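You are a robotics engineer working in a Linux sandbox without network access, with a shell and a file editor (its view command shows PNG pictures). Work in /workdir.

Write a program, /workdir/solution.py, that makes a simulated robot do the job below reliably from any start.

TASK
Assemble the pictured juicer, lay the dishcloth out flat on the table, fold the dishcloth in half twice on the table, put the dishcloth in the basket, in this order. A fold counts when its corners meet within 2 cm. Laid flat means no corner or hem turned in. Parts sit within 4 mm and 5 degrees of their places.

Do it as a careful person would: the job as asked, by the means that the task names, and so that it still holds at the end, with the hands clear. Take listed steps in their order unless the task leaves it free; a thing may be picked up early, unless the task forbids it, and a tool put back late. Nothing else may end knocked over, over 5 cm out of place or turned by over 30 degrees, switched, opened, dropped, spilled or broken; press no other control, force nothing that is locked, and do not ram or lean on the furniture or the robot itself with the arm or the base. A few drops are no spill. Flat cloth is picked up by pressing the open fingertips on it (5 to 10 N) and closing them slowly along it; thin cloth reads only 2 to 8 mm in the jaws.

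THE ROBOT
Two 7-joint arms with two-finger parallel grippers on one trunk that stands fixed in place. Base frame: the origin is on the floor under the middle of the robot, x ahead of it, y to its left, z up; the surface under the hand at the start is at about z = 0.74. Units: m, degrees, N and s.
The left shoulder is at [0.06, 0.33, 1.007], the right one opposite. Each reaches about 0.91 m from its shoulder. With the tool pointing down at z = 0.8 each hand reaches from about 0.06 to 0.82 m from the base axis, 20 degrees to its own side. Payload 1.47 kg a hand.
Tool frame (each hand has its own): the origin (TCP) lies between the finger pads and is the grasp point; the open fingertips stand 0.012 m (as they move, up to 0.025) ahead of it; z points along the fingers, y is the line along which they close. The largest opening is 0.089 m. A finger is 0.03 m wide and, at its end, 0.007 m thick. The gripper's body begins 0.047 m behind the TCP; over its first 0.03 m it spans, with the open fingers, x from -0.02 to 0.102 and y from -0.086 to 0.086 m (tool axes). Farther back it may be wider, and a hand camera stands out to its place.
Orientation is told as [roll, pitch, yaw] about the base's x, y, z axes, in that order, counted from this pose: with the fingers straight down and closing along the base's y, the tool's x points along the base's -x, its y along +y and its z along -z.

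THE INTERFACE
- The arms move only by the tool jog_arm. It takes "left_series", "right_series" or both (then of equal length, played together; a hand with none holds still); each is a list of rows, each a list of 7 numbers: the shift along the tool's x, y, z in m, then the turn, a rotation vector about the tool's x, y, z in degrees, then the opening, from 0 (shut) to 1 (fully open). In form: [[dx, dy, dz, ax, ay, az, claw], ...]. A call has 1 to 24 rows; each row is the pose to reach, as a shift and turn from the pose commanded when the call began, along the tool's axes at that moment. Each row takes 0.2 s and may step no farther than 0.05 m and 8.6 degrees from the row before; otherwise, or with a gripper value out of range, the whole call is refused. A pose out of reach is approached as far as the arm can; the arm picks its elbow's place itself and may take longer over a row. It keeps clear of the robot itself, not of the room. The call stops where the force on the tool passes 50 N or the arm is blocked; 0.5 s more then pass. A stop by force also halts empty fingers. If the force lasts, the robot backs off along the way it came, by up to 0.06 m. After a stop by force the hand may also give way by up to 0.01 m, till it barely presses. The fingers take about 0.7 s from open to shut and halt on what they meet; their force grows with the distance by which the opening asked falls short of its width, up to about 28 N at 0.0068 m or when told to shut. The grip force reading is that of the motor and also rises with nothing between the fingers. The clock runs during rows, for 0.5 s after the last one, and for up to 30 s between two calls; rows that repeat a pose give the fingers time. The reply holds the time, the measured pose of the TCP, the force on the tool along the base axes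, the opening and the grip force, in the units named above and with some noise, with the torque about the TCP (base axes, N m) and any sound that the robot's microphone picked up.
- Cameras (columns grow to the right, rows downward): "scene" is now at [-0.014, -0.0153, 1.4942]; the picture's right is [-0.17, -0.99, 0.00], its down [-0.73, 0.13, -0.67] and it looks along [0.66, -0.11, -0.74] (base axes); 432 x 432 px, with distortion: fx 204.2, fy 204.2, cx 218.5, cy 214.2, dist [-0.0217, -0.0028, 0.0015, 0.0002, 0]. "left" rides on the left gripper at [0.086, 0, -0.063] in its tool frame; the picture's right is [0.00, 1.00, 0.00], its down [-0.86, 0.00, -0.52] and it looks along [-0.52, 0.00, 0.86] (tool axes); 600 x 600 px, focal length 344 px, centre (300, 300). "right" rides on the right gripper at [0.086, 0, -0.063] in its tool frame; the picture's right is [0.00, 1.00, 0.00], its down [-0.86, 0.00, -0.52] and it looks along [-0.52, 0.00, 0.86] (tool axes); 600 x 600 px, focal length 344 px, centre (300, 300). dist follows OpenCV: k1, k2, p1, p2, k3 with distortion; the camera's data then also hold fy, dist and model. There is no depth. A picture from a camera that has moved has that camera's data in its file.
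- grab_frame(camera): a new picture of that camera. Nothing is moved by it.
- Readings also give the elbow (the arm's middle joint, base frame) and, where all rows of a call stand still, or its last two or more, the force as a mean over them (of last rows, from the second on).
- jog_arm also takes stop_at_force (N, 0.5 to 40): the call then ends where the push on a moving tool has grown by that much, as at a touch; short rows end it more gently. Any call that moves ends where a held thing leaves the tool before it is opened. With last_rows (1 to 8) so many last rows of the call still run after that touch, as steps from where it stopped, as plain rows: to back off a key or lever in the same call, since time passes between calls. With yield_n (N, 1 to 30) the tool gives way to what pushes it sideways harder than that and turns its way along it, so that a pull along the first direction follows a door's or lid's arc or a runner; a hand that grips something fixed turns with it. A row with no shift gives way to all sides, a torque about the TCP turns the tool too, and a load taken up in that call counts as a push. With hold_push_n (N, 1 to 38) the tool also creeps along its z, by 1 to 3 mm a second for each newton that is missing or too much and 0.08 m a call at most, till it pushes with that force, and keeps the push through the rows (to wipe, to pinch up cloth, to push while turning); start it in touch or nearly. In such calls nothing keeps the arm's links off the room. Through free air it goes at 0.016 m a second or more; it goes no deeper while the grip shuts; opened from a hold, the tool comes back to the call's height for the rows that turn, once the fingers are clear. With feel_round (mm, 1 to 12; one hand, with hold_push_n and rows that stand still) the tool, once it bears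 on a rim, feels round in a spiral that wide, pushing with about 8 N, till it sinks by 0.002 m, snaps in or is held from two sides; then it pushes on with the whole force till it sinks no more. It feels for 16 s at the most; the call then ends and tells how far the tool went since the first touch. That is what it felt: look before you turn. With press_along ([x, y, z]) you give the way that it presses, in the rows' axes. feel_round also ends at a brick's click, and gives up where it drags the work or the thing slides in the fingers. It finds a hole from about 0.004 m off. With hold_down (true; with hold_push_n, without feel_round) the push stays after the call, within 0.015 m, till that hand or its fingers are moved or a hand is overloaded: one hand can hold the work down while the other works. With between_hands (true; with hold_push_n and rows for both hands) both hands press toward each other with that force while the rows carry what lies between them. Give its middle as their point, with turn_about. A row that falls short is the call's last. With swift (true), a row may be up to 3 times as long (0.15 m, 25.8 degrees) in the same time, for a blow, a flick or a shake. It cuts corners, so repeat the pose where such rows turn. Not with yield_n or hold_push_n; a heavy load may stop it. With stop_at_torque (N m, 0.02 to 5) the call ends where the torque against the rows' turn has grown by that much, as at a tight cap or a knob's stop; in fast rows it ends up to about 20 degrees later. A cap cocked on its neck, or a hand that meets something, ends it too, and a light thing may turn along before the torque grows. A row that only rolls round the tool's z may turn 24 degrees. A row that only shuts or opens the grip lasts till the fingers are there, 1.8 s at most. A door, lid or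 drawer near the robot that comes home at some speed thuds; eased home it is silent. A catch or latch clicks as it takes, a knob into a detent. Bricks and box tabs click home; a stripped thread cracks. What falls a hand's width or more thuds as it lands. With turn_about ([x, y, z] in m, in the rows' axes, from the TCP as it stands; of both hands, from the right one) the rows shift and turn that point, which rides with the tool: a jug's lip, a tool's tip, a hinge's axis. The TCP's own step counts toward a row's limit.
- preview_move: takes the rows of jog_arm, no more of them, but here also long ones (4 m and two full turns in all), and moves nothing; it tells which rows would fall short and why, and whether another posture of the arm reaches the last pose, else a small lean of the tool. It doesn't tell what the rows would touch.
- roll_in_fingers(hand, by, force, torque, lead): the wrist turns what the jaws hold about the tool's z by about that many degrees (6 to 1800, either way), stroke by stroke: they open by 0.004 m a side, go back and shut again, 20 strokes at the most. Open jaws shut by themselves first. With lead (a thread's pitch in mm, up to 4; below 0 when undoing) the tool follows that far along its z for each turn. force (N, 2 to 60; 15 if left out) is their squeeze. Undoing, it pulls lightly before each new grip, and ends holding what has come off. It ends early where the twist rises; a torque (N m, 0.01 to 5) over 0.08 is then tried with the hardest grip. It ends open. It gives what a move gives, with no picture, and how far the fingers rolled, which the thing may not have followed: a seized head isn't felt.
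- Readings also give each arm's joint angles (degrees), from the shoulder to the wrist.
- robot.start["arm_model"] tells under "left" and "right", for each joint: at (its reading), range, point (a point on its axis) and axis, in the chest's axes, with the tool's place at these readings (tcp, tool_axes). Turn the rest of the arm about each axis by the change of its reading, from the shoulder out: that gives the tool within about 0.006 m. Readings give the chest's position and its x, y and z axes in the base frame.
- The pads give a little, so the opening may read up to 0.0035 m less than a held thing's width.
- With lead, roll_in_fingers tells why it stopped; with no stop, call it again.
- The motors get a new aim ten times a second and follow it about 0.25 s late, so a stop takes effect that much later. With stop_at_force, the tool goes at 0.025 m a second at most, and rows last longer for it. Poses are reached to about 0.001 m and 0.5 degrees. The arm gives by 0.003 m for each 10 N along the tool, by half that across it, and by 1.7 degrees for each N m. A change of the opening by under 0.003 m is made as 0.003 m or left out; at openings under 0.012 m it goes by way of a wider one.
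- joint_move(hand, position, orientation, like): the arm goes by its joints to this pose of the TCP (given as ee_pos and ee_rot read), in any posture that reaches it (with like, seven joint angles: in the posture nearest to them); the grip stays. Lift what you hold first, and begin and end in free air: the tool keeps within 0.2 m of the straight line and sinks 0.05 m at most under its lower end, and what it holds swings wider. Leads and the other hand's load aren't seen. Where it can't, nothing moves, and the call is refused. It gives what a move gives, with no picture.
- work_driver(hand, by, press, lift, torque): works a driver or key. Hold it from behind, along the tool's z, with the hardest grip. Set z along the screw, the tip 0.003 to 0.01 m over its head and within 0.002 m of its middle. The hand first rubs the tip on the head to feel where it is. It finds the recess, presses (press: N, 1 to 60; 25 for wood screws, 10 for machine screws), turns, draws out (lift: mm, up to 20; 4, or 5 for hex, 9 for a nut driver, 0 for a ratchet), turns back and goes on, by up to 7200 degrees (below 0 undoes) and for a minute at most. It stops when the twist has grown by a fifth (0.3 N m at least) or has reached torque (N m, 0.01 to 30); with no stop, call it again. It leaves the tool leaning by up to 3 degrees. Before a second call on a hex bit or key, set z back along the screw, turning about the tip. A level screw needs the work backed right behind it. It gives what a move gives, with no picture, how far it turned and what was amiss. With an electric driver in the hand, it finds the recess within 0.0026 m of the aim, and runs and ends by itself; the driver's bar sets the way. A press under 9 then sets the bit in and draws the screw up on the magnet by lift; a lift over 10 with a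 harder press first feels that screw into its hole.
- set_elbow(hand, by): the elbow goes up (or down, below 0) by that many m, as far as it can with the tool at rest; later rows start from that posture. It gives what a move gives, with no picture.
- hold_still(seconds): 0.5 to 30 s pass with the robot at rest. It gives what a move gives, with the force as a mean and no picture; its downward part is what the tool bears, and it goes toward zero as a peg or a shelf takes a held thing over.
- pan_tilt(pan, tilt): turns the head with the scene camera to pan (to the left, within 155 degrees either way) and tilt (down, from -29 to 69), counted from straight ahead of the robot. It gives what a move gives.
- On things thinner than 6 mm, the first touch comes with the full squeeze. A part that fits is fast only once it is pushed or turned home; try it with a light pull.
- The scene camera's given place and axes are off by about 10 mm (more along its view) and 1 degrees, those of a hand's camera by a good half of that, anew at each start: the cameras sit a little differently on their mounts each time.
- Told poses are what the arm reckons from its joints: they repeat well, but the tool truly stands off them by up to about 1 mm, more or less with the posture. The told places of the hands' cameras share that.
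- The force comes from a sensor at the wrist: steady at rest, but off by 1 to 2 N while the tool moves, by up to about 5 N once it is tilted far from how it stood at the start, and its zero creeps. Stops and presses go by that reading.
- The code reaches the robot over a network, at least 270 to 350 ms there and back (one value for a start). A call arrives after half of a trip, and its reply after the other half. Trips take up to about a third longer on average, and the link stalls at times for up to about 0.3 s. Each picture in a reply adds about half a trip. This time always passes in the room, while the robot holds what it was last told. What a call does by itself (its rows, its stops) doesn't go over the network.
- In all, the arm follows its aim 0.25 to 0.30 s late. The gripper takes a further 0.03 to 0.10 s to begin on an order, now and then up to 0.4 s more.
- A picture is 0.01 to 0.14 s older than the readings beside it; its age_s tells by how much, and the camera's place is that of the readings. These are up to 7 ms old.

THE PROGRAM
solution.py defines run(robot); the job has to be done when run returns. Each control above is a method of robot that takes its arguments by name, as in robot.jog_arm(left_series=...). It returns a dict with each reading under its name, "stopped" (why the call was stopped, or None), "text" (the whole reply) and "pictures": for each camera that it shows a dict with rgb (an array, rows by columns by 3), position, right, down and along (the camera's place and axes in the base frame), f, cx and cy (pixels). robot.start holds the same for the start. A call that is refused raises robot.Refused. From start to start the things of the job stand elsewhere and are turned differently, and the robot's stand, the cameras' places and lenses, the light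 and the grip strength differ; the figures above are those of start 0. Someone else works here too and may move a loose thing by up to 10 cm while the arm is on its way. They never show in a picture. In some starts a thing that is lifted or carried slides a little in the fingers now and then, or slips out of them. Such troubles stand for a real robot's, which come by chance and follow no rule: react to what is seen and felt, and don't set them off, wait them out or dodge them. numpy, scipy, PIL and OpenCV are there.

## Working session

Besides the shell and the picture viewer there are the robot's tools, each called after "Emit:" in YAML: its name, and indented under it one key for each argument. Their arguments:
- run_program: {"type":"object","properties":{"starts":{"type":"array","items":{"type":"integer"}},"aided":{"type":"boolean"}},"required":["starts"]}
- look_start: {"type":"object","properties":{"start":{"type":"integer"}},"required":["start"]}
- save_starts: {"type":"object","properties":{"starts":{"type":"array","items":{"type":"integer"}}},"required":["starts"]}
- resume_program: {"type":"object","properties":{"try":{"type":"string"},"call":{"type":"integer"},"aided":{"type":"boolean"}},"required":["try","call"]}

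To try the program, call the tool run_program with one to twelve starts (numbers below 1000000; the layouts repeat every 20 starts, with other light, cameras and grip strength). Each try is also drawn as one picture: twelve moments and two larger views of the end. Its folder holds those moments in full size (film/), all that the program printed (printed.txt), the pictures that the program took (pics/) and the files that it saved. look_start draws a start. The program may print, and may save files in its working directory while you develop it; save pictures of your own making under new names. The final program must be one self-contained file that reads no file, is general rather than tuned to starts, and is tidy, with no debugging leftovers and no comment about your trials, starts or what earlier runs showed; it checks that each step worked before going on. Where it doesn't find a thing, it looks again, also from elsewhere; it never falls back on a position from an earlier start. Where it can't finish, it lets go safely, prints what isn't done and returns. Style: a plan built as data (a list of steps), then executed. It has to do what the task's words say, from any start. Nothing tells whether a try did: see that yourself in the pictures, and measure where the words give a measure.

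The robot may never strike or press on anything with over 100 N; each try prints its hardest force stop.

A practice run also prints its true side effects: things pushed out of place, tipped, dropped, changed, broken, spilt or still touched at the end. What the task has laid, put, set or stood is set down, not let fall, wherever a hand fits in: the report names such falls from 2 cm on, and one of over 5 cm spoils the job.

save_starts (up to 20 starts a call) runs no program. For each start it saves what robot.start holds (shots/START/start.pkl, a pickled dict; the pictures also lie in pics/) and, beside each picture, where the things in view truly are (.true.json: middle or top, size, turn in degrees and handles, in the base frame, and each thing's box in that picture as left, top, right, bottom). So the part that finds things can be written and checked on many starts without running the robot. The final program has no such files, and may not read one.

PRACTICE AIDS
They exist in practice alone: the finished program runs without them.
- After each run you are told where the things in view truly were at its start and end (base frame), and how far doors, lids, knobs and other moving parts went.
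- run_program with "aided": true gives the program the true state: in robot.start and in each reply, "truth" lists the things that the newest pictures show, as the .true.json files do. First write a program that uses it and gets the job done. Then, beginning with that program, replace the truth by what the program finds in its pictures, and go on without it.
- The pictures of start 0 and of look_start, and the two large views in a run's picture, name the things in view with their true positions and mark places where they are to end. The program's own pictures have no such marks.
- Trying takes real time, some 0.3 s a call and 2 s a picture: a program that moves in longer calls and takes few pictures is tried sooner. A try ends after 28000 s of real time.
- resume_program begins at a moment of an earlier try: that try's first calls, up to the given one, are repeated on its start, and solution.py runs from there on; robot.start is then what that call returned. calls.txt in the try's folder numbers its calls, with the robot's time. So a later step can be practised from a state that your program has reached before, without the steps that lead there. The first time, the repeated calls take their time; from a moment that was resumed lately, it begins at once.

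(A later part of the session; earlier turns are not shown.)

View /workdir/v/m.png

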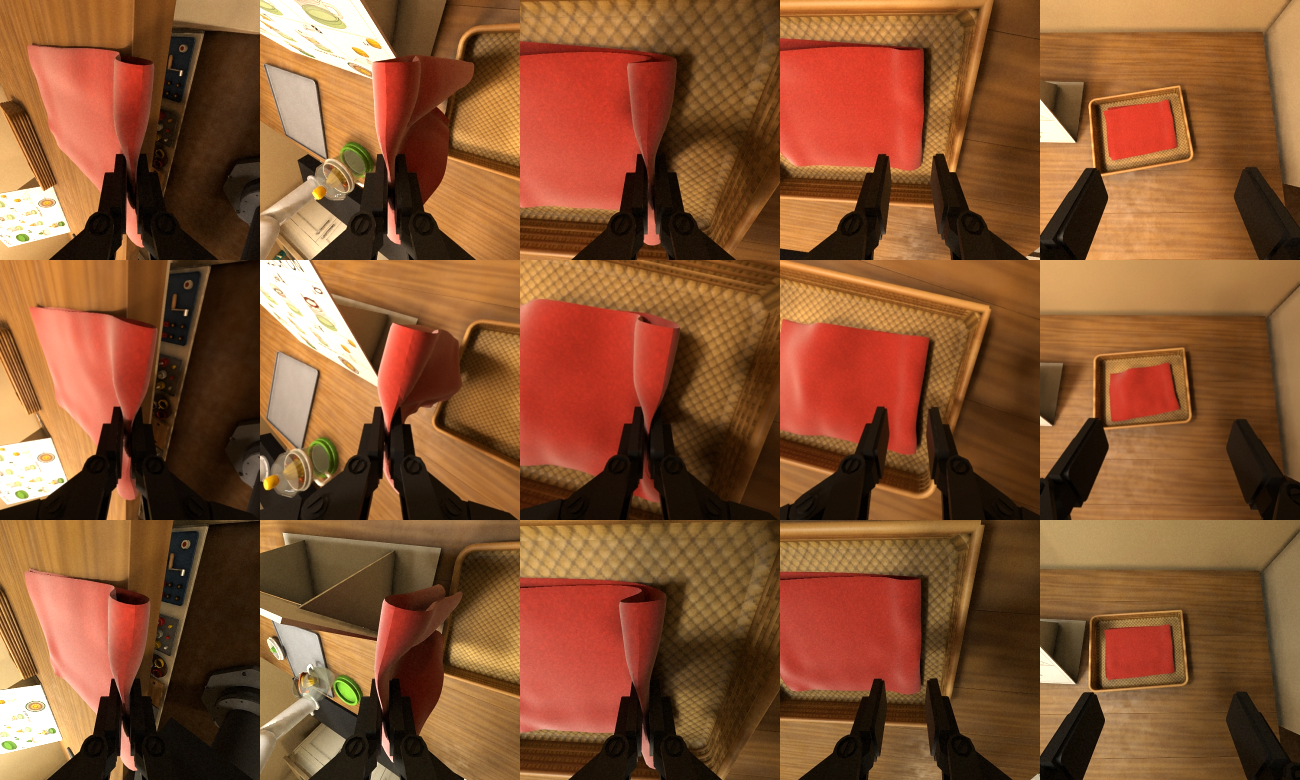

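```bash
cd /workdir && wc -l src/*.py && cat src/a_base.py
```

```text
  510 src/a_base.py
  166 src/b_parts.py
  321 src/c_juicer.py
  260 src/d_outline.py
  575 src/e_cloth.py
   54 src/f_plan.py
 1886 total
"""Assemble the juicer, spread the dishcloth, fold it twice and lay it in the basket.

Lengths are in metres and angles in degrees, in the base frame.  A tool pose is the
vector [x, y, z, lean_x, lean_y, yaw]: the fingers point down, turned by yaw, and then
lean toward the level direction (lean_x, lean_y) by that vector's length.
"""
import itertools
import math
from contextlib import suppress
from dataclasses import dataclass, replace
from functools import cached_property, partial
from typing import Callable

import cv2
import numpy as np
from scipy.ndimage import gaussian_filter1d
from scipy.optimize import least_squares, minimize
from scipy.spatial.transform import Rotation

TABLE = 0.74
HIGH = 1.12
FULL_OPENING = 0.0888
FINGER_WIDTH = 0.03
HANDS = ("left", "right")
UP = np.array([0.0, 0.0, 1.0])
FINGERS_DOWN = np.diag([-1.0, 1.0, -1.0])
CAMERA_PLACE = np.array([0.086, 0.0, -0.063])
CAMERA_PITCH = 31.1
CAMERA_AXES = np.array([[0, -0.856, -0.517], [1, 0, 0], [0, -0.517, 0.856]])
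WRIST_REACH = (0.16, 0.637)
EXTRA_LEANS = sorted(range(-45, 64, 3), key=abs)


class Trouble(Exception):
    """A step has not worked."""


# ---------------------------------------------------------------- geometry

def length(vector):
    return float(np.linalg.norm(vector))


def unit(vector):
    return np.asarray(vector, float) / (length(vector) + 1e-12)


def toward(angle):
    return np.array([math.cos(math.radians(angle)), math.sin(math.radians(angle))])


def bearing(vector):
    return math.degrees(math.atan2(vector[1], vector[0]))


def across(vector):
    """A level vector turned to the left by a right angle."""
    return np.array([-vector[1], vector[0]])


def wrap(angle, span=360.0):
    return (angle + span / 2) % span - span / 2


def turn(vector):
    return Rotation.from_rotvec(np.radians(vector)).as_matrix()


def pose(xy, z, yaw, lean=(0.0, 0.0)):
    return np.array([xy[0], xy[1], z, lean[0], lean[1], yaw], float)


def shifted(start, xy=(0.0, 0.0), z=0.0):
    return start + pose(xy, z, 0.0)


def at_height(start, z):
    return shifted(start, z=z - start[2])


def axes_of(tool):
    """The tool's x, y and z as columns."""
    return turn([tool[4], -tool[3], 0.0]) @ turn(UP * tool[5]) @ FINGERS_DOWN


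def pose_of(position, axes):
    lean = unit(axes[:2, 2]) * math.degrees(math.acos(np.clip(-axes[2, 2], -1, 1)))
    upright = turn([-lean[1], lean[0], 0.0]) @ axes
    return pose(position, position[2], bearing(-upright[:, 0]), lean)


def tip_ahead(opening):
    """How far the fingertips stand ahead of the tool's origin."""
    return float(np.interp(opening, [0, 0.036, 0.058, 0.075, FULL_OPENING],
                           [0.0257, 0.025, 0.0215, 0.017, 0.012]))


def finger_points(opening):
    """Points on the outside of each finger, in the tool's axes."""
    return np.array([[(x * FINGER_WIDTH / 2, side * (opening / 2 + thick), tip_ahead(opening) - back)
                      for x in (-1, 0, 1)
                      for back, thick in ((0, 0), (0, 0.007), (0.02, 0.012), (0.04, 0.024), (0.059, 0.042),
                                          (0.059, 0))] for side in (-1, 1)])


def tips_at(xy, z, yaw, lean=(0.0, 0.0), opening=0.0):
    """The tool pose that puts the middle between the fingertips at this place."""
    tool = pose(xy, z, yaw, lean)
    tool[:3] -= tip_ahead(opening) * axes_of(tool)[:, 2]
    return tool


def viewpoint(target, distance, yaw, slant=0.0):
    """The tool pose whose camera looks at a point, this far slanted from the vertical."""
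    tool = pose(target, target[2], yaw, toward(yaw) * (slant - CAMERA_PITCH))
    tool[:3] -= axes_of(tool) @ (CAMERA_PLACE + distance * CAMERA_AXES[:, 2])
    return tool


# ---------------------------------------------------------------- pictures

def ramp(value, low, high):
    return np.clip((value - low) / (high - low), 0, 1)


class View:
    """A picture, with its camera's place corrected by the fitted mount."""

    def __init__(self, picture, mount=np.zeros(6), cast=(0.0, 0.0), opening=FULL_OPENING):
        told = np.column_stack([picture["right"], picture["down"], picture["along"]])
        self.place = picture["position"] + told @ mount[:3]
        self.axes = told @ turn(mount[3:])
        self.focal = np.array([picture["f"], picture.get("fy", picture["f"])])
        self.centre = np.array([picture["cx"], picture["cy"]]) - 0.5
        self.rgb = np.ascontiguousarray(picture["rgb"])
        self.cast = cast
        self.fingers = picture["position"] + (finger_points(opening) - CAMERA_PLACE) @ CAMERA_AXES @ told.T
        if picture.get("dist") is not None:
            lens = np.diag([*self.focal, 1.0])
            lens[:2, 2] = self.centre
            self.rgb = cv2.undistort(self.rgb, lens, np.array(picture["dist"], float))

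    def pixels(self, points):
        seen = (points - self.place) @ self.axes
        return seen[..., :2] / np.maximum(seen[..., 2:], 1e-3) * self.focal + self.centre

    def rays(self, pixels):
        flat = (np.asarray(pixels, float) - self.centre) / self.focal
        return np.concatenate([flat, np.ones_like(flat[..., :1])], -1) @ self.axes.T

    def sample(self, image, points):
        """The values of an image of this view where the points appear, zero outside."""
        pixels = self.pixels(points).astype(np.float32)
        values = cv2.remap(image, pixels.reshape(-1, *pixels.shape[-2:]), None, cv2.INTER_LINEAR)
        return values.reshape(pixels.shape[:-1] + image.shape[2:])

    @cached_property
    def light(self):
        return np.log(cv2.GaussianBlur(self.rgb.astype(np.float32), (0, 0), 0.8) + 6)

    @cached_property
    def edges(self):
        return edge_field(self.light, 0.04)

    @cached_property
    def unhidden(self):
        """One where the room shows, zero on the fingers and the gripper's body."""
        hidden = np.zeros(self.rgb.shape[:2], np.float32)
        hidden[-50:] = 1
        for finger in self.pixels(self.fingers).astype(np.int32):
            cv2.fillConvexPoly(hidden, cv2.convexHull(finger), 1)
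        return 1 - cv2.dilate(hidden, np.ones((25, 25)))

    @cached_property
    def tint(self):
        """Red over green and green over blue, as logarithms, without the colour cast."""
        red, green, blue = cv2.split(self.light)
        return red - green - self.cast[0], green - blue - self.cast[1]

    @cached_property
    def colours(self):
        """For each colour, how surely each pixel has it."""
        warm, gold = self.tint
        lit = ramp(self.light.max(2), 3.3, 3.7)
        ranges = {
            "green": ramp(warm, 0.05, -0.08) * ramp(gold, 0.2, 0.35),
            "yellow": ramp(warm, 0.0, 0.08) * ramp(gold - 1.43 * warm, 0.25, 0.5),
            "orange": ramp(warm, 0.5, 0.62) * ramp(gold - 0.5 * warm, -0.1, 0.05),
            "red": ramp(warm - gold, 0.1, 0.34),
            "wicker": ramp(gold - warm, 0.2, 0.36) * ramp(warm, 0.12, 0.22),
            "pale": ramp(np.hypot(warm - 0.08, gold - 0.14), 0.3, 0.2),
            "wood": ramp(np.hypot(warm - 0.4, gold - 0.57), 0.3, 0.2),
        }
        return {name: (share * lit).astype(np.float32) for name, share in ranges.items()}


def edge_field(light, faint):
    """Cosine and sine of twice the edges' normal angle, weighted by their distinctness."""
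    gx = cv2.Sobel(light, cv2.CV_32F, 1, 0, scale=0.125)
    gy = cv2.Sobel(light, cv2.CV_32F, 0, 1, scale=0.125)
    xx, yy, xy = (gx * gx).sum(2), (gy * gy).sum(2), (gx * gy).sum(2)
    size = np.sqrt(xx + yy) + 1e-6
    return np.dstack([xx - yy, 2 * xy]) / (size * (size + faint))[..., None]


def colour_cast(pictures):
    """How far the camera shifts the tint of the wooden top."""
    tints = np.concatenate([np.dstack(View(picture).tint)[:360:4, ::4].reshape(-1, 2) for picture in pictures])
    wood = tints[(tints[:, 0] > 0.18) & (tints[:, 0] < 0.6) & (tints[:, 1] > 0.32)]
    return tuple(float(shift) for shift in np.median(wood, 0) - (0.42, 0.6))


def fit_mount(pictures):
    """The shift and turn of a hand's camera that make the rays of common features meet."""
    views = [View(picture) for picture in pictures]
    sift, features = cv2.SIFT_create(nfeatures=1500, contrastThreshold=0.02), []
    for view in views:
        grey = cv2.cvtColor(view.rgb, cv2.COLOR_RGB2GRAY)
        lit = cv2.erode((cv2.blur(grey, (5, 5)) > 30).astype(np.uint8), np.ones((9, 9), np.uint8))
        keys, marks = sift.detectAndCompute(grey, lit)
        if len(keys) > 10:
            rays = view.rays(np.array([key.pt for key in keys]) - 0.25) @ view.axes
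            features.append((view, rays, np.sqrt(marks / marks.sum(1, keepdims=True))))
    pairs = [((a[0].place, b[0].place), (a[0].axes, b[0].axes), (a[1][m.queryIdx], b[1][m.trainIdx]))
             for a, b in itertools.combinations(features, 2)
             for m, second in cv2.BFMatcher().knnMatch(a[2], b[2], k=2)
             if m.distance < 0.8 * second.distance]
    if len(pairs) < 60:
        raise Trouble("the camera shows too little to be calibrated")
    places, axes, rays = (np.array(column) for column in zip(*pairs))

    def meet(mount):
        origin = places + axes @ mount[:3]
        way = np.einsum("npab,npb->npa", axes @ turn(mount[3:]), rays)
        base, normal = origin[:, 1] - origin[:, 0], np.cross(way[:, 0], way[:, 1])
        size = np.linalg.norm(normal, axis=1) + 1e-9
        depth = (np.cross(base, way[:, 1]) * normal).sum(1) / size ** 2
        return (base * normal).sum(1) / size, origin[:, 0, 2] + depth * way[:, 0, 2], size

    mount, spread = np.zeros(6), np.array([0.005] * 3 + [0.6] * 3)
    for gate in (0.025, 0.008, 0.003, 0.0015):
        miss, height, size = meet(mount)
        good = (abs(miss) < gate) & (height > TABLE - 0.04) & (height < TABLE + 0.3) & (size > 0.05)
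        mount = least_squares(lambda m: np.r_[meet(m)[0][good], 0.0005 * m / spread], mount,
                              loss="soft_l1", f_scale=gate / 4, x_scale=spread).x
    return mount


class Map:
    """A level grid of points; rows run along x and columns along y."""

    def __init__(self, centre, half, step):
        self.step = step
        self.origin = np.asarray(centre[:2], float) - half
        counts = np.ceil(2 * np.broadcast_to(half, 2) / step).astype(int) + 1
        self.xy = self.origin + step * np.moveaxis(np.indices(counts), 0, -1)

    def of(self, view, image, z):
        return view.sample(image, np.dstack([self.xy, np.full(self.xy.shape[:2], z)]))

    def peak(self, image):
        return self.xy[np.unravel_index(np.argmax(image), image.shape)]


# ---------------------------------------------------------------- the robot

class Arm:
    """The kinematics of one arm."""

    def __init__(self, start, hand):
        model = start["arm_model"][hand]
        chest, origin = np.array(start["chest axes"]).T, np.array(start["chest position"])
        self.sign = 1 if hand == "left" else -1
        self.angles = np.array(model["at"], float)
        self.low, self.high = np.array(model["range"], float).T
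        self.points = np.array(model["point"]) @ chest.T + origin
        self.hinges = np.array([unit(chest @ axis) for axis in model["axis"]])
        self.tcp = chest @ model["tcp"] + origin
        self.axes = Rotation.from_matrix(chest @ np.array(model["tool_axes"]).T).as_matrix()
        wrist = (self.tcp - self.points[5]) @ self.axes
        self.wrist_back, self.wrist_aside = wrist[2], length(wrist[:2])

    def heading(self, xy):
        return bearing(np.asarray(xy[:2]) - self.points[0, :2])

    def roll(self, tool):
        """How far the wrist is rolled from the middle of its range."""
        return wrap(tool[5] - self.heading(tool) - 180)

    def strain(self, tool):
        """By how much the wrist would be too far from the shoulder, or too near to it."""
        hand = (tool[:3] - self.points[0]) @ axes_of(tool)
        span = math.hypot(hand[2] - self.wrist_back, length(hand[:2]) - self.wrist_aside)
        return max(span - WRIST_REACH[1], WRIST_REACH[0] - span, 0.0)

    def leaning(self, xy, z, yaw, lean=(0.0, 0.0), opening=0.0):
        """The pose with the fingertips at a place, leaning as much more as the reach needs."""
        outward = toward(self.heading(xy))
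        tools = [tips_at(xy, z, yaw, lean + extra * outward, opening) for extra in EXTRA_LEANS]
        return min(tools, key=self.strain)

    def nearest(self, tool):
        """The pose itself, or the nearest one toward the shoulder that does not stretch the arm."""
        inward = -0.01 * toward(self.heading(tool))
        return min((shifted(tool, count * inward) for count in range(20)), key=self.strain)

    def arc(self, start, end):
        """Poses that lead round the shoulder from one pose to another."""
        shoulder, ends = self.points[0, :2], []
        for tool in (start, end):
            ends.append([length(tool[:2] - shoulder), self.heading(tool), *tool[2:5], self.roll(tool)])
        count = 1 + int(abs(ends[1][1] - ends[0][1]) / 25)
        return [pose(shoulder + radius * toward(heading), z, heading + 180 + roll, lean)
                for radius, heading, z, *lean, roll in np.linspace(*ends, count + 1)[1:]]

    def solve(self, tool, margin=2.0, elbow_out=0.0):
        """Joint angles for a pose with the elbow up and this far outward, or None if out of reach."""
        angles = np.array([-self.sign * self.heading(tool), 10, 0, 110, 0, 60,
                           np.clip(self.sign * self.roll(tool), -165, 165)], float)
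        angles += elbow_out * np.array([-300, 200, 350, 0, -200, 0, 0])
        wanted, outward = axes_of(tool), np.r_[toward(self.heading(tool) + 90 * self.sign), 0]
        for count in range(70):
            axes, shift, points, hinges = np.eye(3), np.zeros(3), [], []
            for point, hinge, step in zip(self.points, self.hinges,
                                          turn(self.hinges * (angles - self.angles)[:, None])):
                points.append(axes @ point + shift)
                hinges.append(axes @ hinge)
                axes = axes @ step
                shift = points[-1] - axes @ point
            tcp = axes @ self.tcp + shift
            twist = Rotation.from_matrix(wanted @ (axes @ self.axes).T).as_rotvec()
            miss = np.r_[tool[:3] - tcp, 0.3 * twist]
            if count > 12 and length(miss) < 5e-4:
                return angles
            jacobian = np.vstack([np.cross(hinges, tcp - np.array(points)).T, 0.3 * np.array(hinges).T])
            inverse = jacobian.T @ np.linalg.inv(jacobian @ jacobian.T + 4e-4 * np.eye(6))
            change = np.degrees(inverse @ miss)
            if count < 40:
                wish = -angles * [0, 0, 0.3, 0, 0.1, 0, 0]
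                if elbow_out:
                    sway = np.cross(hinges[:3], points[3] - np.array(points[:3])) @ outward
                    wish = np.r_[1500 * sway * (elbow_out - outward @ (points[3] - points[0])), np.zeros(4)]
                change += (np.eye(7) - inverse @ jacobian) @ wish
            change *= min(1, 17 / (abs(change).max() + 1e-9))
            angles = np.clip(angles + change, self.low + margin, self.high - margin)
        return None


class Body:
    """The robot, moved by poses in the base frame."""

    def __init__(self, robot):
        self.robot, self.reading = robot, robot.start
        self.arms = {hand: Arm(robot.start, hand) for hand in HANDS}
        self.opening = {hand: self.width(hand) for hand in HANDS}
        self.aim = {hand: self.tool(hand) for hand in HANDS}
        self.cameras = {}

    def tool(self, hand):
        """The measured pose, with its yaw counted along the wrist's range."""
        arm = self.arms[hand]
        axes = Rotation.from_euler("xyz", self.reading[hand + "_ee_rot"], degrees=True).as_matrix()
        tool = pose_of(np.array(self.reading[hand + "_ee_pos"], float), axes @ FINGERS_DOWN)
        rough = arm.heading(tool) + 180 + arm.sign * self.reading[hand + "_joint angles"][6]
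        tool[5] = rough + wrap(tool[5] - rough)
        return tool

    def width(self, hand):
        return self.reading[hand + "_grip_width"]

    def force(self, hand):
        return np.array(self.reading.get(hand + "_mean force", self.reading[hand + "_wrist_force"]))

    def heard_click(self):
        return any(sound in str(self.reading.get("heard")) for sound in ("snap", "click"))

    def reaches(self, hand, *tools):
        arm = self.arms[hand]
        return all(abs(arm.roll(tool)) < 165 and arm.solve(tool, 4.0) is not None for tool in tools)

    def rows(self, ways, step):
        """Cut the ways into rows that the hands play together."""
        rows = {hand: [np.r_[self.aim[hand], self.opening[hand]]] for hand in ways}
        for goals in zip(*ways.values()):
            spans = {}
            for hand, goal in zip(ways, goals):
                arm, last = self.arms[hand], rows[hand][-1]
                span = np.r_[goal, last[6]][:7] - last
                span[5] = wrap(span[5])
                if abs(span[5]) > 20:
                    span[5] = arm.heading(goal) + 180 + arm.roll(goal) - last[5]
                spans[hand] = span
            count = max(math.ceil(max(length(span[:3]) / step, (length(span[3:5]) + abs(span[5])) / 8.4, 1))
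                        for span in spans.values())
            for hand, span in spans.items():
                rows[hand] += list(np.linspace(rows[hand][-1], rows[hand][-1] + span, count + 1)[1:])
        return {hand: series[1:] for hand, series in rows.items()}

    def follow(self, ways, step=0.04, wait=0, **options):
        """Lead the hands through equally many poses each; tell whether they were stopped.

        A seventh number in a pose is the opening to reach with it.
        """
        rows = {hand: series + series[-1:] * wait for hand, series in self.rows(ways, step).items()}
        for first in range(0, max(map(len, rows.values())), 24):
            series = {}
            for hand in ways:
                base, axes = self.aim[hand], axes_of(self.aim[hand])
                series[hand + "_series"] = [
                    [*((row[:3] - base[:3]) @ axes).tolist(),
                     *Rotation.from_matrix(axes.T @ axes_of(row)).as_rotvec(degrees=True).tolist(),
                     float(np.clip(row[6] / FULL_OPENING, 0, 1))] for row in rows[hand][first:first + 24]]
            self.reading = self.robot.jog_arm(**series, **options)
            for hand in ways:
                self.note_end(hand, rows[hand][first:first + 24], options)
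            if self.halted():
                break
        return self.halted()

    def halted(self):
        return bool(self.reading["stopped"]) or "out of reach" in self.reading["text"]

    def note_end(self, hand, rows, options=()):
        """Keep track of the commanded pose, which the next call's rows count from."""
        tool, end = self.tool(hand), rows[-1].copy()
        if self.halted():
            way = np.array([np.r_[self.aim[hand], self.opening[hand]], *rows])
            way = np.linspace(way[:-1], way[1:], 50, axis=1).reshape(-1, 7)[::-1]
            end = way[np.argmin(np.linalg.norm((way[:, :6] - tool) * [1, 1, 1, 0.001, 0.001, 0.001], axis=1))]
        unloaded = tool[:3] - 0.0003 * self.force(hand) * (length(self.force(hand)) > 3)
        if "feel_round" in options:
            end[:3] = unloaded
        elif "hold_push_n" in options:
            along = axes_of(self.aim[hand]) @ options.get("press_along", UP)
            end[:3] += along * (along @ (unloaded - end[:3]))
        if length(end[:3] - unloaded) > 0.004 or length(end[3:6] - tool[3:]) > 3:
            end[:6] = np.r_[unloaded, tool[3:]]
        self.aim[hand], self.opening[hand] = end[:6], end[6]

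    def move(self, hand, *goals, **options):
        return self.follow({hand: goals}, **options)

    def settle(self, hand, goal):
        """Go to a pose in free air and take up what is left of the miss."""
        self.move(hand, goal, wait=1)
        for _ in range(2):
            miss = self.tool(hand)[:3] - goal[:3]
            if length(miss) < 0.0009:
                break
            self.aim[hand][:3] += 0.7 * miss
            self.move(hand, goal, wait=1)

    def grip(self, hand, opening, rows=1):
        openings = np.linspace(self.opening[hand], opening, rows + 1)[1:]
        self.move(hand, *(np.r_[self.aim[hand], each] for each in openings), wait=2)

    def rise(self, hand, z=HIGH):
        tool = self.aim[hand]
        if tool[2] < z - 0.01:
            self.move(hand, *(self.arms[hand].nearest(at_height(tool, each)) for each in (min(z, tool[2] + 0.05), z)))

    def swing(self, hand, goal, elbow_out=0.0):
        """Go by the joints, high above the table, into the posture with the elbow up."""
        self.rise(hand, min(HIGH, goal[2]))
        angles = self.arms[hand].solve(goal, elbow_out=elbow_out)
        if angles is None:
            raise Trouble(f"the {hand} hand cannot reach a pose")
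        told = Rotation.from_matrix(axes_of(goal) @ FINGERS_DOWN).as_euler("xyz", degrees=True)
        try:
            self.reading = self.robot.joint_move(hand=hand, position=goal[:3].tolist(),
                                                 orientation=told.tolist(), like=angles.tolist())
        except self.robot.Refused:
            self.move(hand, goal)
        else:
            self.aim[hand] = self.tool(hand)
            self.note_end(hand, [np.r_[goal[:5], self.aim[hand][5] + wrap(goal[5] - self.aim[hand][5]),
                                       self.opening[hand]]])

    def travel(self, hand, goal, level, opening=None):
        """Take a hand to a pose by way of a height that clears what is in between."""
        arm = self.arms[hand]
        start, end = (arm.nearest(at_height(tool, max(level, tool[2]))) for tool in (self.aim[hand], goal))
        way = [start, start] if self.aim[hand][2] < level - 0.005 else []
        way += arm.arc(start, end)
        way[-1] = np.r_[end, self.opening[hand] if opening is None else opening]
        if self.move(hand, *way, goal):
            self.swing(hand, arm.nearest(at_height(goal, max(goal[2], level + 0.08))))
            if self.move(hand, np.r_[goal, way[-1][6]]):
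                raise Trouble(f"the {hand} hand is held up on its way")

    def park(self, hand):
        self.swing(hand, pose((0.3, 0.55 * self.arms[hand].sign), HIGH, 180))

    def picture(self, camera):
        return self.robot.grab_frame(camera=camera)["pictures"][camera]

    def look(self, hand):
        return View(self.picture(hand), *self.cameras[hand], self.width(hand))

    def survey(self, hand, viewpoints):
        """Pictures from several poses; the first survey also calibrates the camera."""
        pictures = []
        for tool in viewpoints:
            self.swing(hand, tool)
            if self.opening[hand] < FULL_OPENING - 0.004:
                self.grip(hand, FULL_OPENING)
            pictures.append(self.picture(hand))
        if hand not in self.cameras:
            self.cameras[hand] = fit_mount(pictures), colour_cast(pictures)
        return [View(picture, *self.cameras[hand]) for picture in pictures]
```

```bash
cd /workdir && cat src/d_outline.py
```

```text
# ---------------------------------------------------------------- finding the cloth and the basket

CLOTH_SIZE = np.array([0.396, 0.294])
BASKET_SIZE = np.array([0.264, 0.214])
BASKET_FLOOR = TABLE + 0.005
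BASKET_RIM = TABLE + 0.04
SPACING = 0.002


@dataclass(frozen=True)
class Corner:
    """A vertex of an outline, the ways that its sides run, and how true a corner it looks.

    With a sense, it is a plain spot of a hem, and its ways lead along the hem and into the cloth.
    """
    place: np.ndarray
    onward: np.ndarray
    backward: np.ndarray
    quality: float
    sense: int = 0


@dataclass(frozen=True)
class Hem:
    """Spots of one hem for the two hands; of what is not between them, `share` lies beyond the left one."""
    left: Corner
    right: Corner
    share: float = 0.5
    long: bool = False


def flawless(*flaws):
    return 1 / (1 + sum(flaw ** 2 for flaw in flaws))


class Outline:
    """The cloth's outline on the table, counter-clockwise, as all the views agree on it."""

    def __init__(self, views, centre, half=0.42, step=0.001):
        grid = Map(centre, half, step)
        reds = np.array([grid.of(view, view.colours["red"], TABLE + 0.002) for view in views])
        shown = np.array([grid.of(view, view.unhidden, TABLE + 0.002) for view in views]) > 0.9
        anywhere = (reds * shown).max(0)
        everywhere = np.where(shown, reds, 1).min(0) * shown.any(0)
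        mask = (cv2.GaussianBlur(everywhere, (0, 0), 1.0) > 0.5).astype(np.uint8)
        contours = cv2.findContours(mask, cv2.RETR_EXTERNAL, cv2.CHAIN_APPROX_NONE)[0]
        contour = max(contours, key=cv2.contourArea, default=np.zeros((1, 1, 2), np.int32))
        self.area = cv2.contourArea(contour) * step ** 2
        if self.area < 0.003:
            raise Trouble("the dishcloth is not to be seen")
        cells = contour[:, 0, ::-1]
        self.whole = bool(cv2.erode(shown.any(0).astype(np.uint8), np.ones((7, 7)))[tuple(cells.T)].all())
        parallax = cv2.distanceTransform((anywhere > 0.5).astype(np.uint8), cv2.DIST_L2, 3)
        points = np.c_[grid.origin + step * cells, step * parallax[tuple(cells.T)]]
        points = gaussian_filter1d(points, 1.5, axis=0, mode="wrap")
        run = np.r_[0, np.cumsum(np.linalg.norm(np.diff(points[:, :2], axis=0), axis=1))]
        even = np.column_stack([np.interp(np.arange(0, run[-1], SPACING), run, column) for column in points.T])
        self.points, self.raised = even[:, :2], even[:, 2]
        (x, y), sides, angle = cv2.minAreaRect(self.points.astype(np.float32))
        self.centre, self.size = np.array([x, y]), sorted(sides, reverse=True)
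        self.lengthwise = toward(angle + 90 * (sides[1] > sides[0]))

    def index_of(self, place):
        return int(np.argmin(np.linalg.norm(self.points - place, axis=1)))

    def side(self, index, sense):
        """The line through the next points in one sense: its middle, way, bend and height."""
        near = (index + sense * np.arange(3, 19)) % len(self.points)
        middle = self.points[near].mean(0)
        _, spread, axes = np.linalg.svd(self.points[near] - middle)
        way = axes[0] * np.sign(axes[0] @ (middle - self.points[index]))
        return middle, way, spread[1] / 4, self.raised[near].mean()

    def corner(self, index):
        """Fit a corner to the outline on both sides of one of its points."""
        (first, second), (onward, backward), bends, heights = zip(self.side(index, 1), self.side(index, -1))
        skew = wrap(bearing(backward) - bearing(onward) - 90)
        place = first + onward * np.linalg.lstsq(np.c_[onward, -backward], second - first)[0][0]
        blunt = np.linalg.norm(self.points - place, axis=1).min()
        return Corner(place if blunt < 0.005 else self.points[index], onward, backward,
                      flawless(skew / 20, sum(bends) / 0.002, blunt / 0.006, sum(heights) / 0.014))

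    def hem_spot(self, index, sense):
        _, way, bend, height = self.side(index, sense)
        return Corner(self.points[index], way, sense * across(way), flawless(bend / 0.001, height / 0.004), sense)

    def hem_from(self, corner, sense):
        """Spots along the outline from a corner, as far as it keeps its direction."""
        start, last = self.index_of(corner.place), corner.onward if sense > 0 else corner.backward
        for count in range(20, int(CLOTH_SIZE[0] / SPACING), 5):
            spot = self.hem_spot((start + sense * count) % len(self.points), -sense)
            if -spot.onward @ last < 0.95 or -spot.onward @ unit(spot.place - corner.place) < 0.85:
                return
            last = -spot.onward
            yield spot

    def far_hem(self, inset):
        """Spots of the far long hem, clear of its corners and of a flap at the left; None unless it lies open."""
        right, left = (corner.place for corner in self.quad[2:])
        lack = max(CLOTH_SIZE[0] - length(left - right), 0)
        if self.area < 0.72 * CLOTH_SIZE.prod() or lack > 0.065:
            return None
        along, aside = unit(left - right), max(inset, lack)
        return Hem(self.hem_spot(self.index_of(left - aside * along), -1),
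                   self.hem_spot(self.index_of(right + inset * along), 1),
                   (aside + lack) / (aside + lack + inset), long=True)

    def likely_hems(self):
        """Pairs of spots that may share a hem, each with its merit."""
        for first, second in itertools.permutations(self.corners, 2):
            way = unit(second.place - first.place)
            bulge = ((first.place - self.points) @ across(way)).max()
            facing = ramp(min(first.onward @ way, -second.backward @ way), 0.3, 0.8)
            yield first, second, facing * ramp(bulge, 0.07, 0.02)
        for corner, sense in itertools.product(self.corners, (1, -1)):
            for spot in self.hem_from(corner, sense):
                yield corner, spot, 0.35 * ramp(length(spot.place - corner.place), 0.05, 0.3)

    def same_as(self, corner):
        """This outline's corner or spot that matches one seen before, else that one itself."""
        if corner.sense:
            seen = self.hem_spot(self.index_of(corner.place), corner.sense)
        else:
            seen = min(self.corners, key=lambda each: length(each.place - corner.place))
        return seen if length(seen.place - corner.place) < 0.06 and seen.onward @ corner.onward > 0.6 else corner

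    def shows_in(self, view):
        """Whether the cloth still lies as it did."""
        normals = np.gradient(self.points, axis=0)[:, ::-1] * (-1, 1) / SPACING
        rings = np.array([np.c_[self.points + aside * normals, np.full(len(normals), TABLE + 0.002)]
                          for aside in (0.007, -0.014)])
        shown = view.sample(view.unhidden, rings).min(0) > 0.9
        inside, outside = view.sample(view.colours["red"], rings)[:, shown] > 0.5
        log("shows", shown.sum(), (inside & ~outside).mean())
        return (inside & ~outside).sum() >= 0.75 * shown.sum()

    @cached_property
    def corners(self):
        """The chief vertices of the outline's hull, counter-clockwise."""
        hull = sorted(cv2.convexHull(self.points.astype(np.float32), returnPoints=False).ravel())
        while len(hull) > 3:
            here = self.points[hull]
            before, after = np.roll(here, 1, 0) - here, np.roll(here, -1, 0) - here
            heights = (abs(before[:, 0] * after[:, 1] - before[:, 1] * after[:, 0])
                       / np.linalg.norm(after - before, axis=1))
            if heights.min() > 0.012:
                break
            del hull[np.argmin(heights)]
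        return [max((self.corner((index + shift) % len(self.points)) for shift in range(-8, 9, 2)),
                    key=lambda corner: corner.quality) for index in hull]

    @cached_property
    def quad(self):
        """The corners at the near left, the near right, the far right and the far left."""
        askew = wrap(bearing(self.lengthwise), 90)
        return [max(self.corners, key=lambda corner: corner.place @ toward(askew + angle))
                for angle in (135, 225, 315, 45)]

    @cached_property
    def frame(self):
        """Where the lines through its four sides meet, in the order of the quad."""
        corners, lines = [corner.place for corner in self.quad], []
        for start, end in zip(corners, corners[1:] + corners[:1]):
            side = end - start
            along, aside = ((self.points - start) @ np.c_[side, across(side)] / (side @ side + 1e-9)).T
            near = (abs(along - 0.5) < 0.42) & (abs(aside) * length(side) < 0.025)
            if near.sum() < 10 or length(side) < 0.08:
                raise Trouble("the dishcloth has lost its shape")
            slope, offset = np.polyfit(along[near], aside[near], 1)
            lines.append(np.cross(np.r_[start + offset * across(side), 1],
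                                  np.r_[end + (offset + slope) * across(side), 1]))
        meets = np.cross(np.roll(lines, 1, 0), lines)
        return meets[:, :2] / meets[:, 2:]

    def curls(self, size):
        """If it fills a frame of this size but for its corners: those, their ways outward and what they lack."""
        if self.area < 0.95 * size.prod():
            return []
        sides = np.roll(self.frame, -1, 0) - self.frame
        cuts = [np.linalg.norm(self.points - corner, axis=1).min() for corner in self.frame]
        log("frame", np.linalg.norm(sides, axis=1), np.array(cuts))
        if abs(np.linalg.norm(sides, axis=1).reshape(2, 2) - size).max() > 0.009 or max(cuts) > 0.03:
            return []
        return [(corner, unit(unit(sides[count - 1]) - unit(sides[count])), cut)
                for count, (corner, cut) in enumerate(zip(self.frame, cuts)) if cut > 0.007]

    def ends(self, way):
        """The middles of two opposite sides, the second of them this way."""
        middles = (self.frame + np.roll(self.frame, 1, 0)) / 2
        ahead = int(np.argmax((middles - self.centre) @ way / np.linalg.norm(middles - self.centre, axis=1)))
        return middles[ahead - 2], middles[ahead]

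    def is_rectangle(self, size, under, over):
        """Whether it has four straight sides of this size along y and x, give or take."""
        corners = np.array([corner.place for corner in self.quad])
        sides = np.roll(corners, -1, 0) - corners
        excess = np.linalg.norm(sides, axis=1).reshape(2, 2) - size
        depths = np.array([(self.points - corner) @ across(unit(side)) for corner, side in zip(corners, sides)])
        log("rect", excess.ravel(), depths.min(0).min().round(4), depths.min(0).max().round(4), [round(c.quality, 2) for c in self.quad])
        return bool((excess > -np.array(under)).all() and (excess < over).all() and abs(depths.min(0)).max() < 0.016)


@dataclass(frozen=True)
class Basket:
    centre: np.ndarray
    yaw: float

    def front(self):
        """The least x of its rim."""
        return self.centre[0] - (BASKET_SIZE / 2 - 0.02) @ abs(toward(self.yaw)) - 0.02

    def distance(self, xy):
        """How far points lie outside the rim; below zero, inside it."""
        local = (xy - self.centre) @ np.column_stack([toward(self.yaw), toward(self.yaw + 90)])
        beyond = abs(local) - BASKET_SIZE / 2 + 0.02
        return np.linalg.norm(np.maximum(beyond, 0), axis=-1) + np.minimum(beyond.max(-1), 0) - 0.02


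def blend(grid, views, images, z):
    """The mean of what the views show on a grid."""
    shown = [grid.of(view, view.unhidden, z) > 0.99 for view in views]
    shown = [cv2.erode(each.astype(np.float32), np.ones((5, 5)))[..., None] for each in shown]
    return sum(each * np.atleast_3d(image) for each, image in zip(shown, images)) / (sum(shown) + 0.3)


def find_basket(views, centre, half, step=0.003):
    """The basket, by the edges of its rim and its golden colour."""
    grid, patch = Map(centre, np.add(half, 0.18), step), Map((0, 0), 0.18, step)
    edges = blend(grid, views, [edge_field(grid.of(view, view.light, BASKET_RIM), 0.04) for view in views],
                  BASKET_RIM)
    wicker = blend(grid, views, [grid.of(view, view.colours["wicker"], BASKET_RIM) for view in views],
                   BASKET_RIM)[..., 0]
    found = []
    for yaw in range(-180, 0, 3):
        distance = Basket(np.zeros(2), yaw).distance(patch.xy).astype(np.float32)
        angle = 2 * np.arctan2(*np.gradient(distance))
        rim, inside, around = (zone.astype(np.float32) / zone.sum() for zone in (
            abs(distance + 0.004) < 0.006, abs(distance + 0.02) < 0.015, abs(distance - 0.025) < 0.01))
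        score = (cv2.filter2D(edges[..., 0], -1, rim * np.cos(angle))
                 + cv2.filter2D(edges[..., 1], -1, rim * np.sin(angle))
                 + cv2.filter2D(wicker, -1, 0.5 * (inside - around)))
        found.append((float(score.max()), Basket(grid.peak(score), yaw)))
    score, basket = max(found, key=lambda each: each[0])
    log("basket", score, basket)
    if score < 0.3:
        raise Trouble("the basket is not to be seen")
    return basket


def table_corner(views):
    """The table's near edge and its right end: where along x and along y the bright top begins."""
    def brink(grid, axis):
        steps = [np.gradient(grid.of(view, view.light[..., 0].copy(), TABLE), axis=axis) for view in views]
        profile = np.clip(blend(grid, views, steps, TABLE), -0.3, 0.3).sum((1 - axis, 2))
        return float(grid.origin[axis] + grid.step * np.argmax(profile))

    edge = brink(Map((0.3, -0.25), (0.18, 0.3), 0.002), 0)
    return edge, brink(Map((edge + 0.09, -0.7), (0.06, 0.15), 0.002), 1)
```

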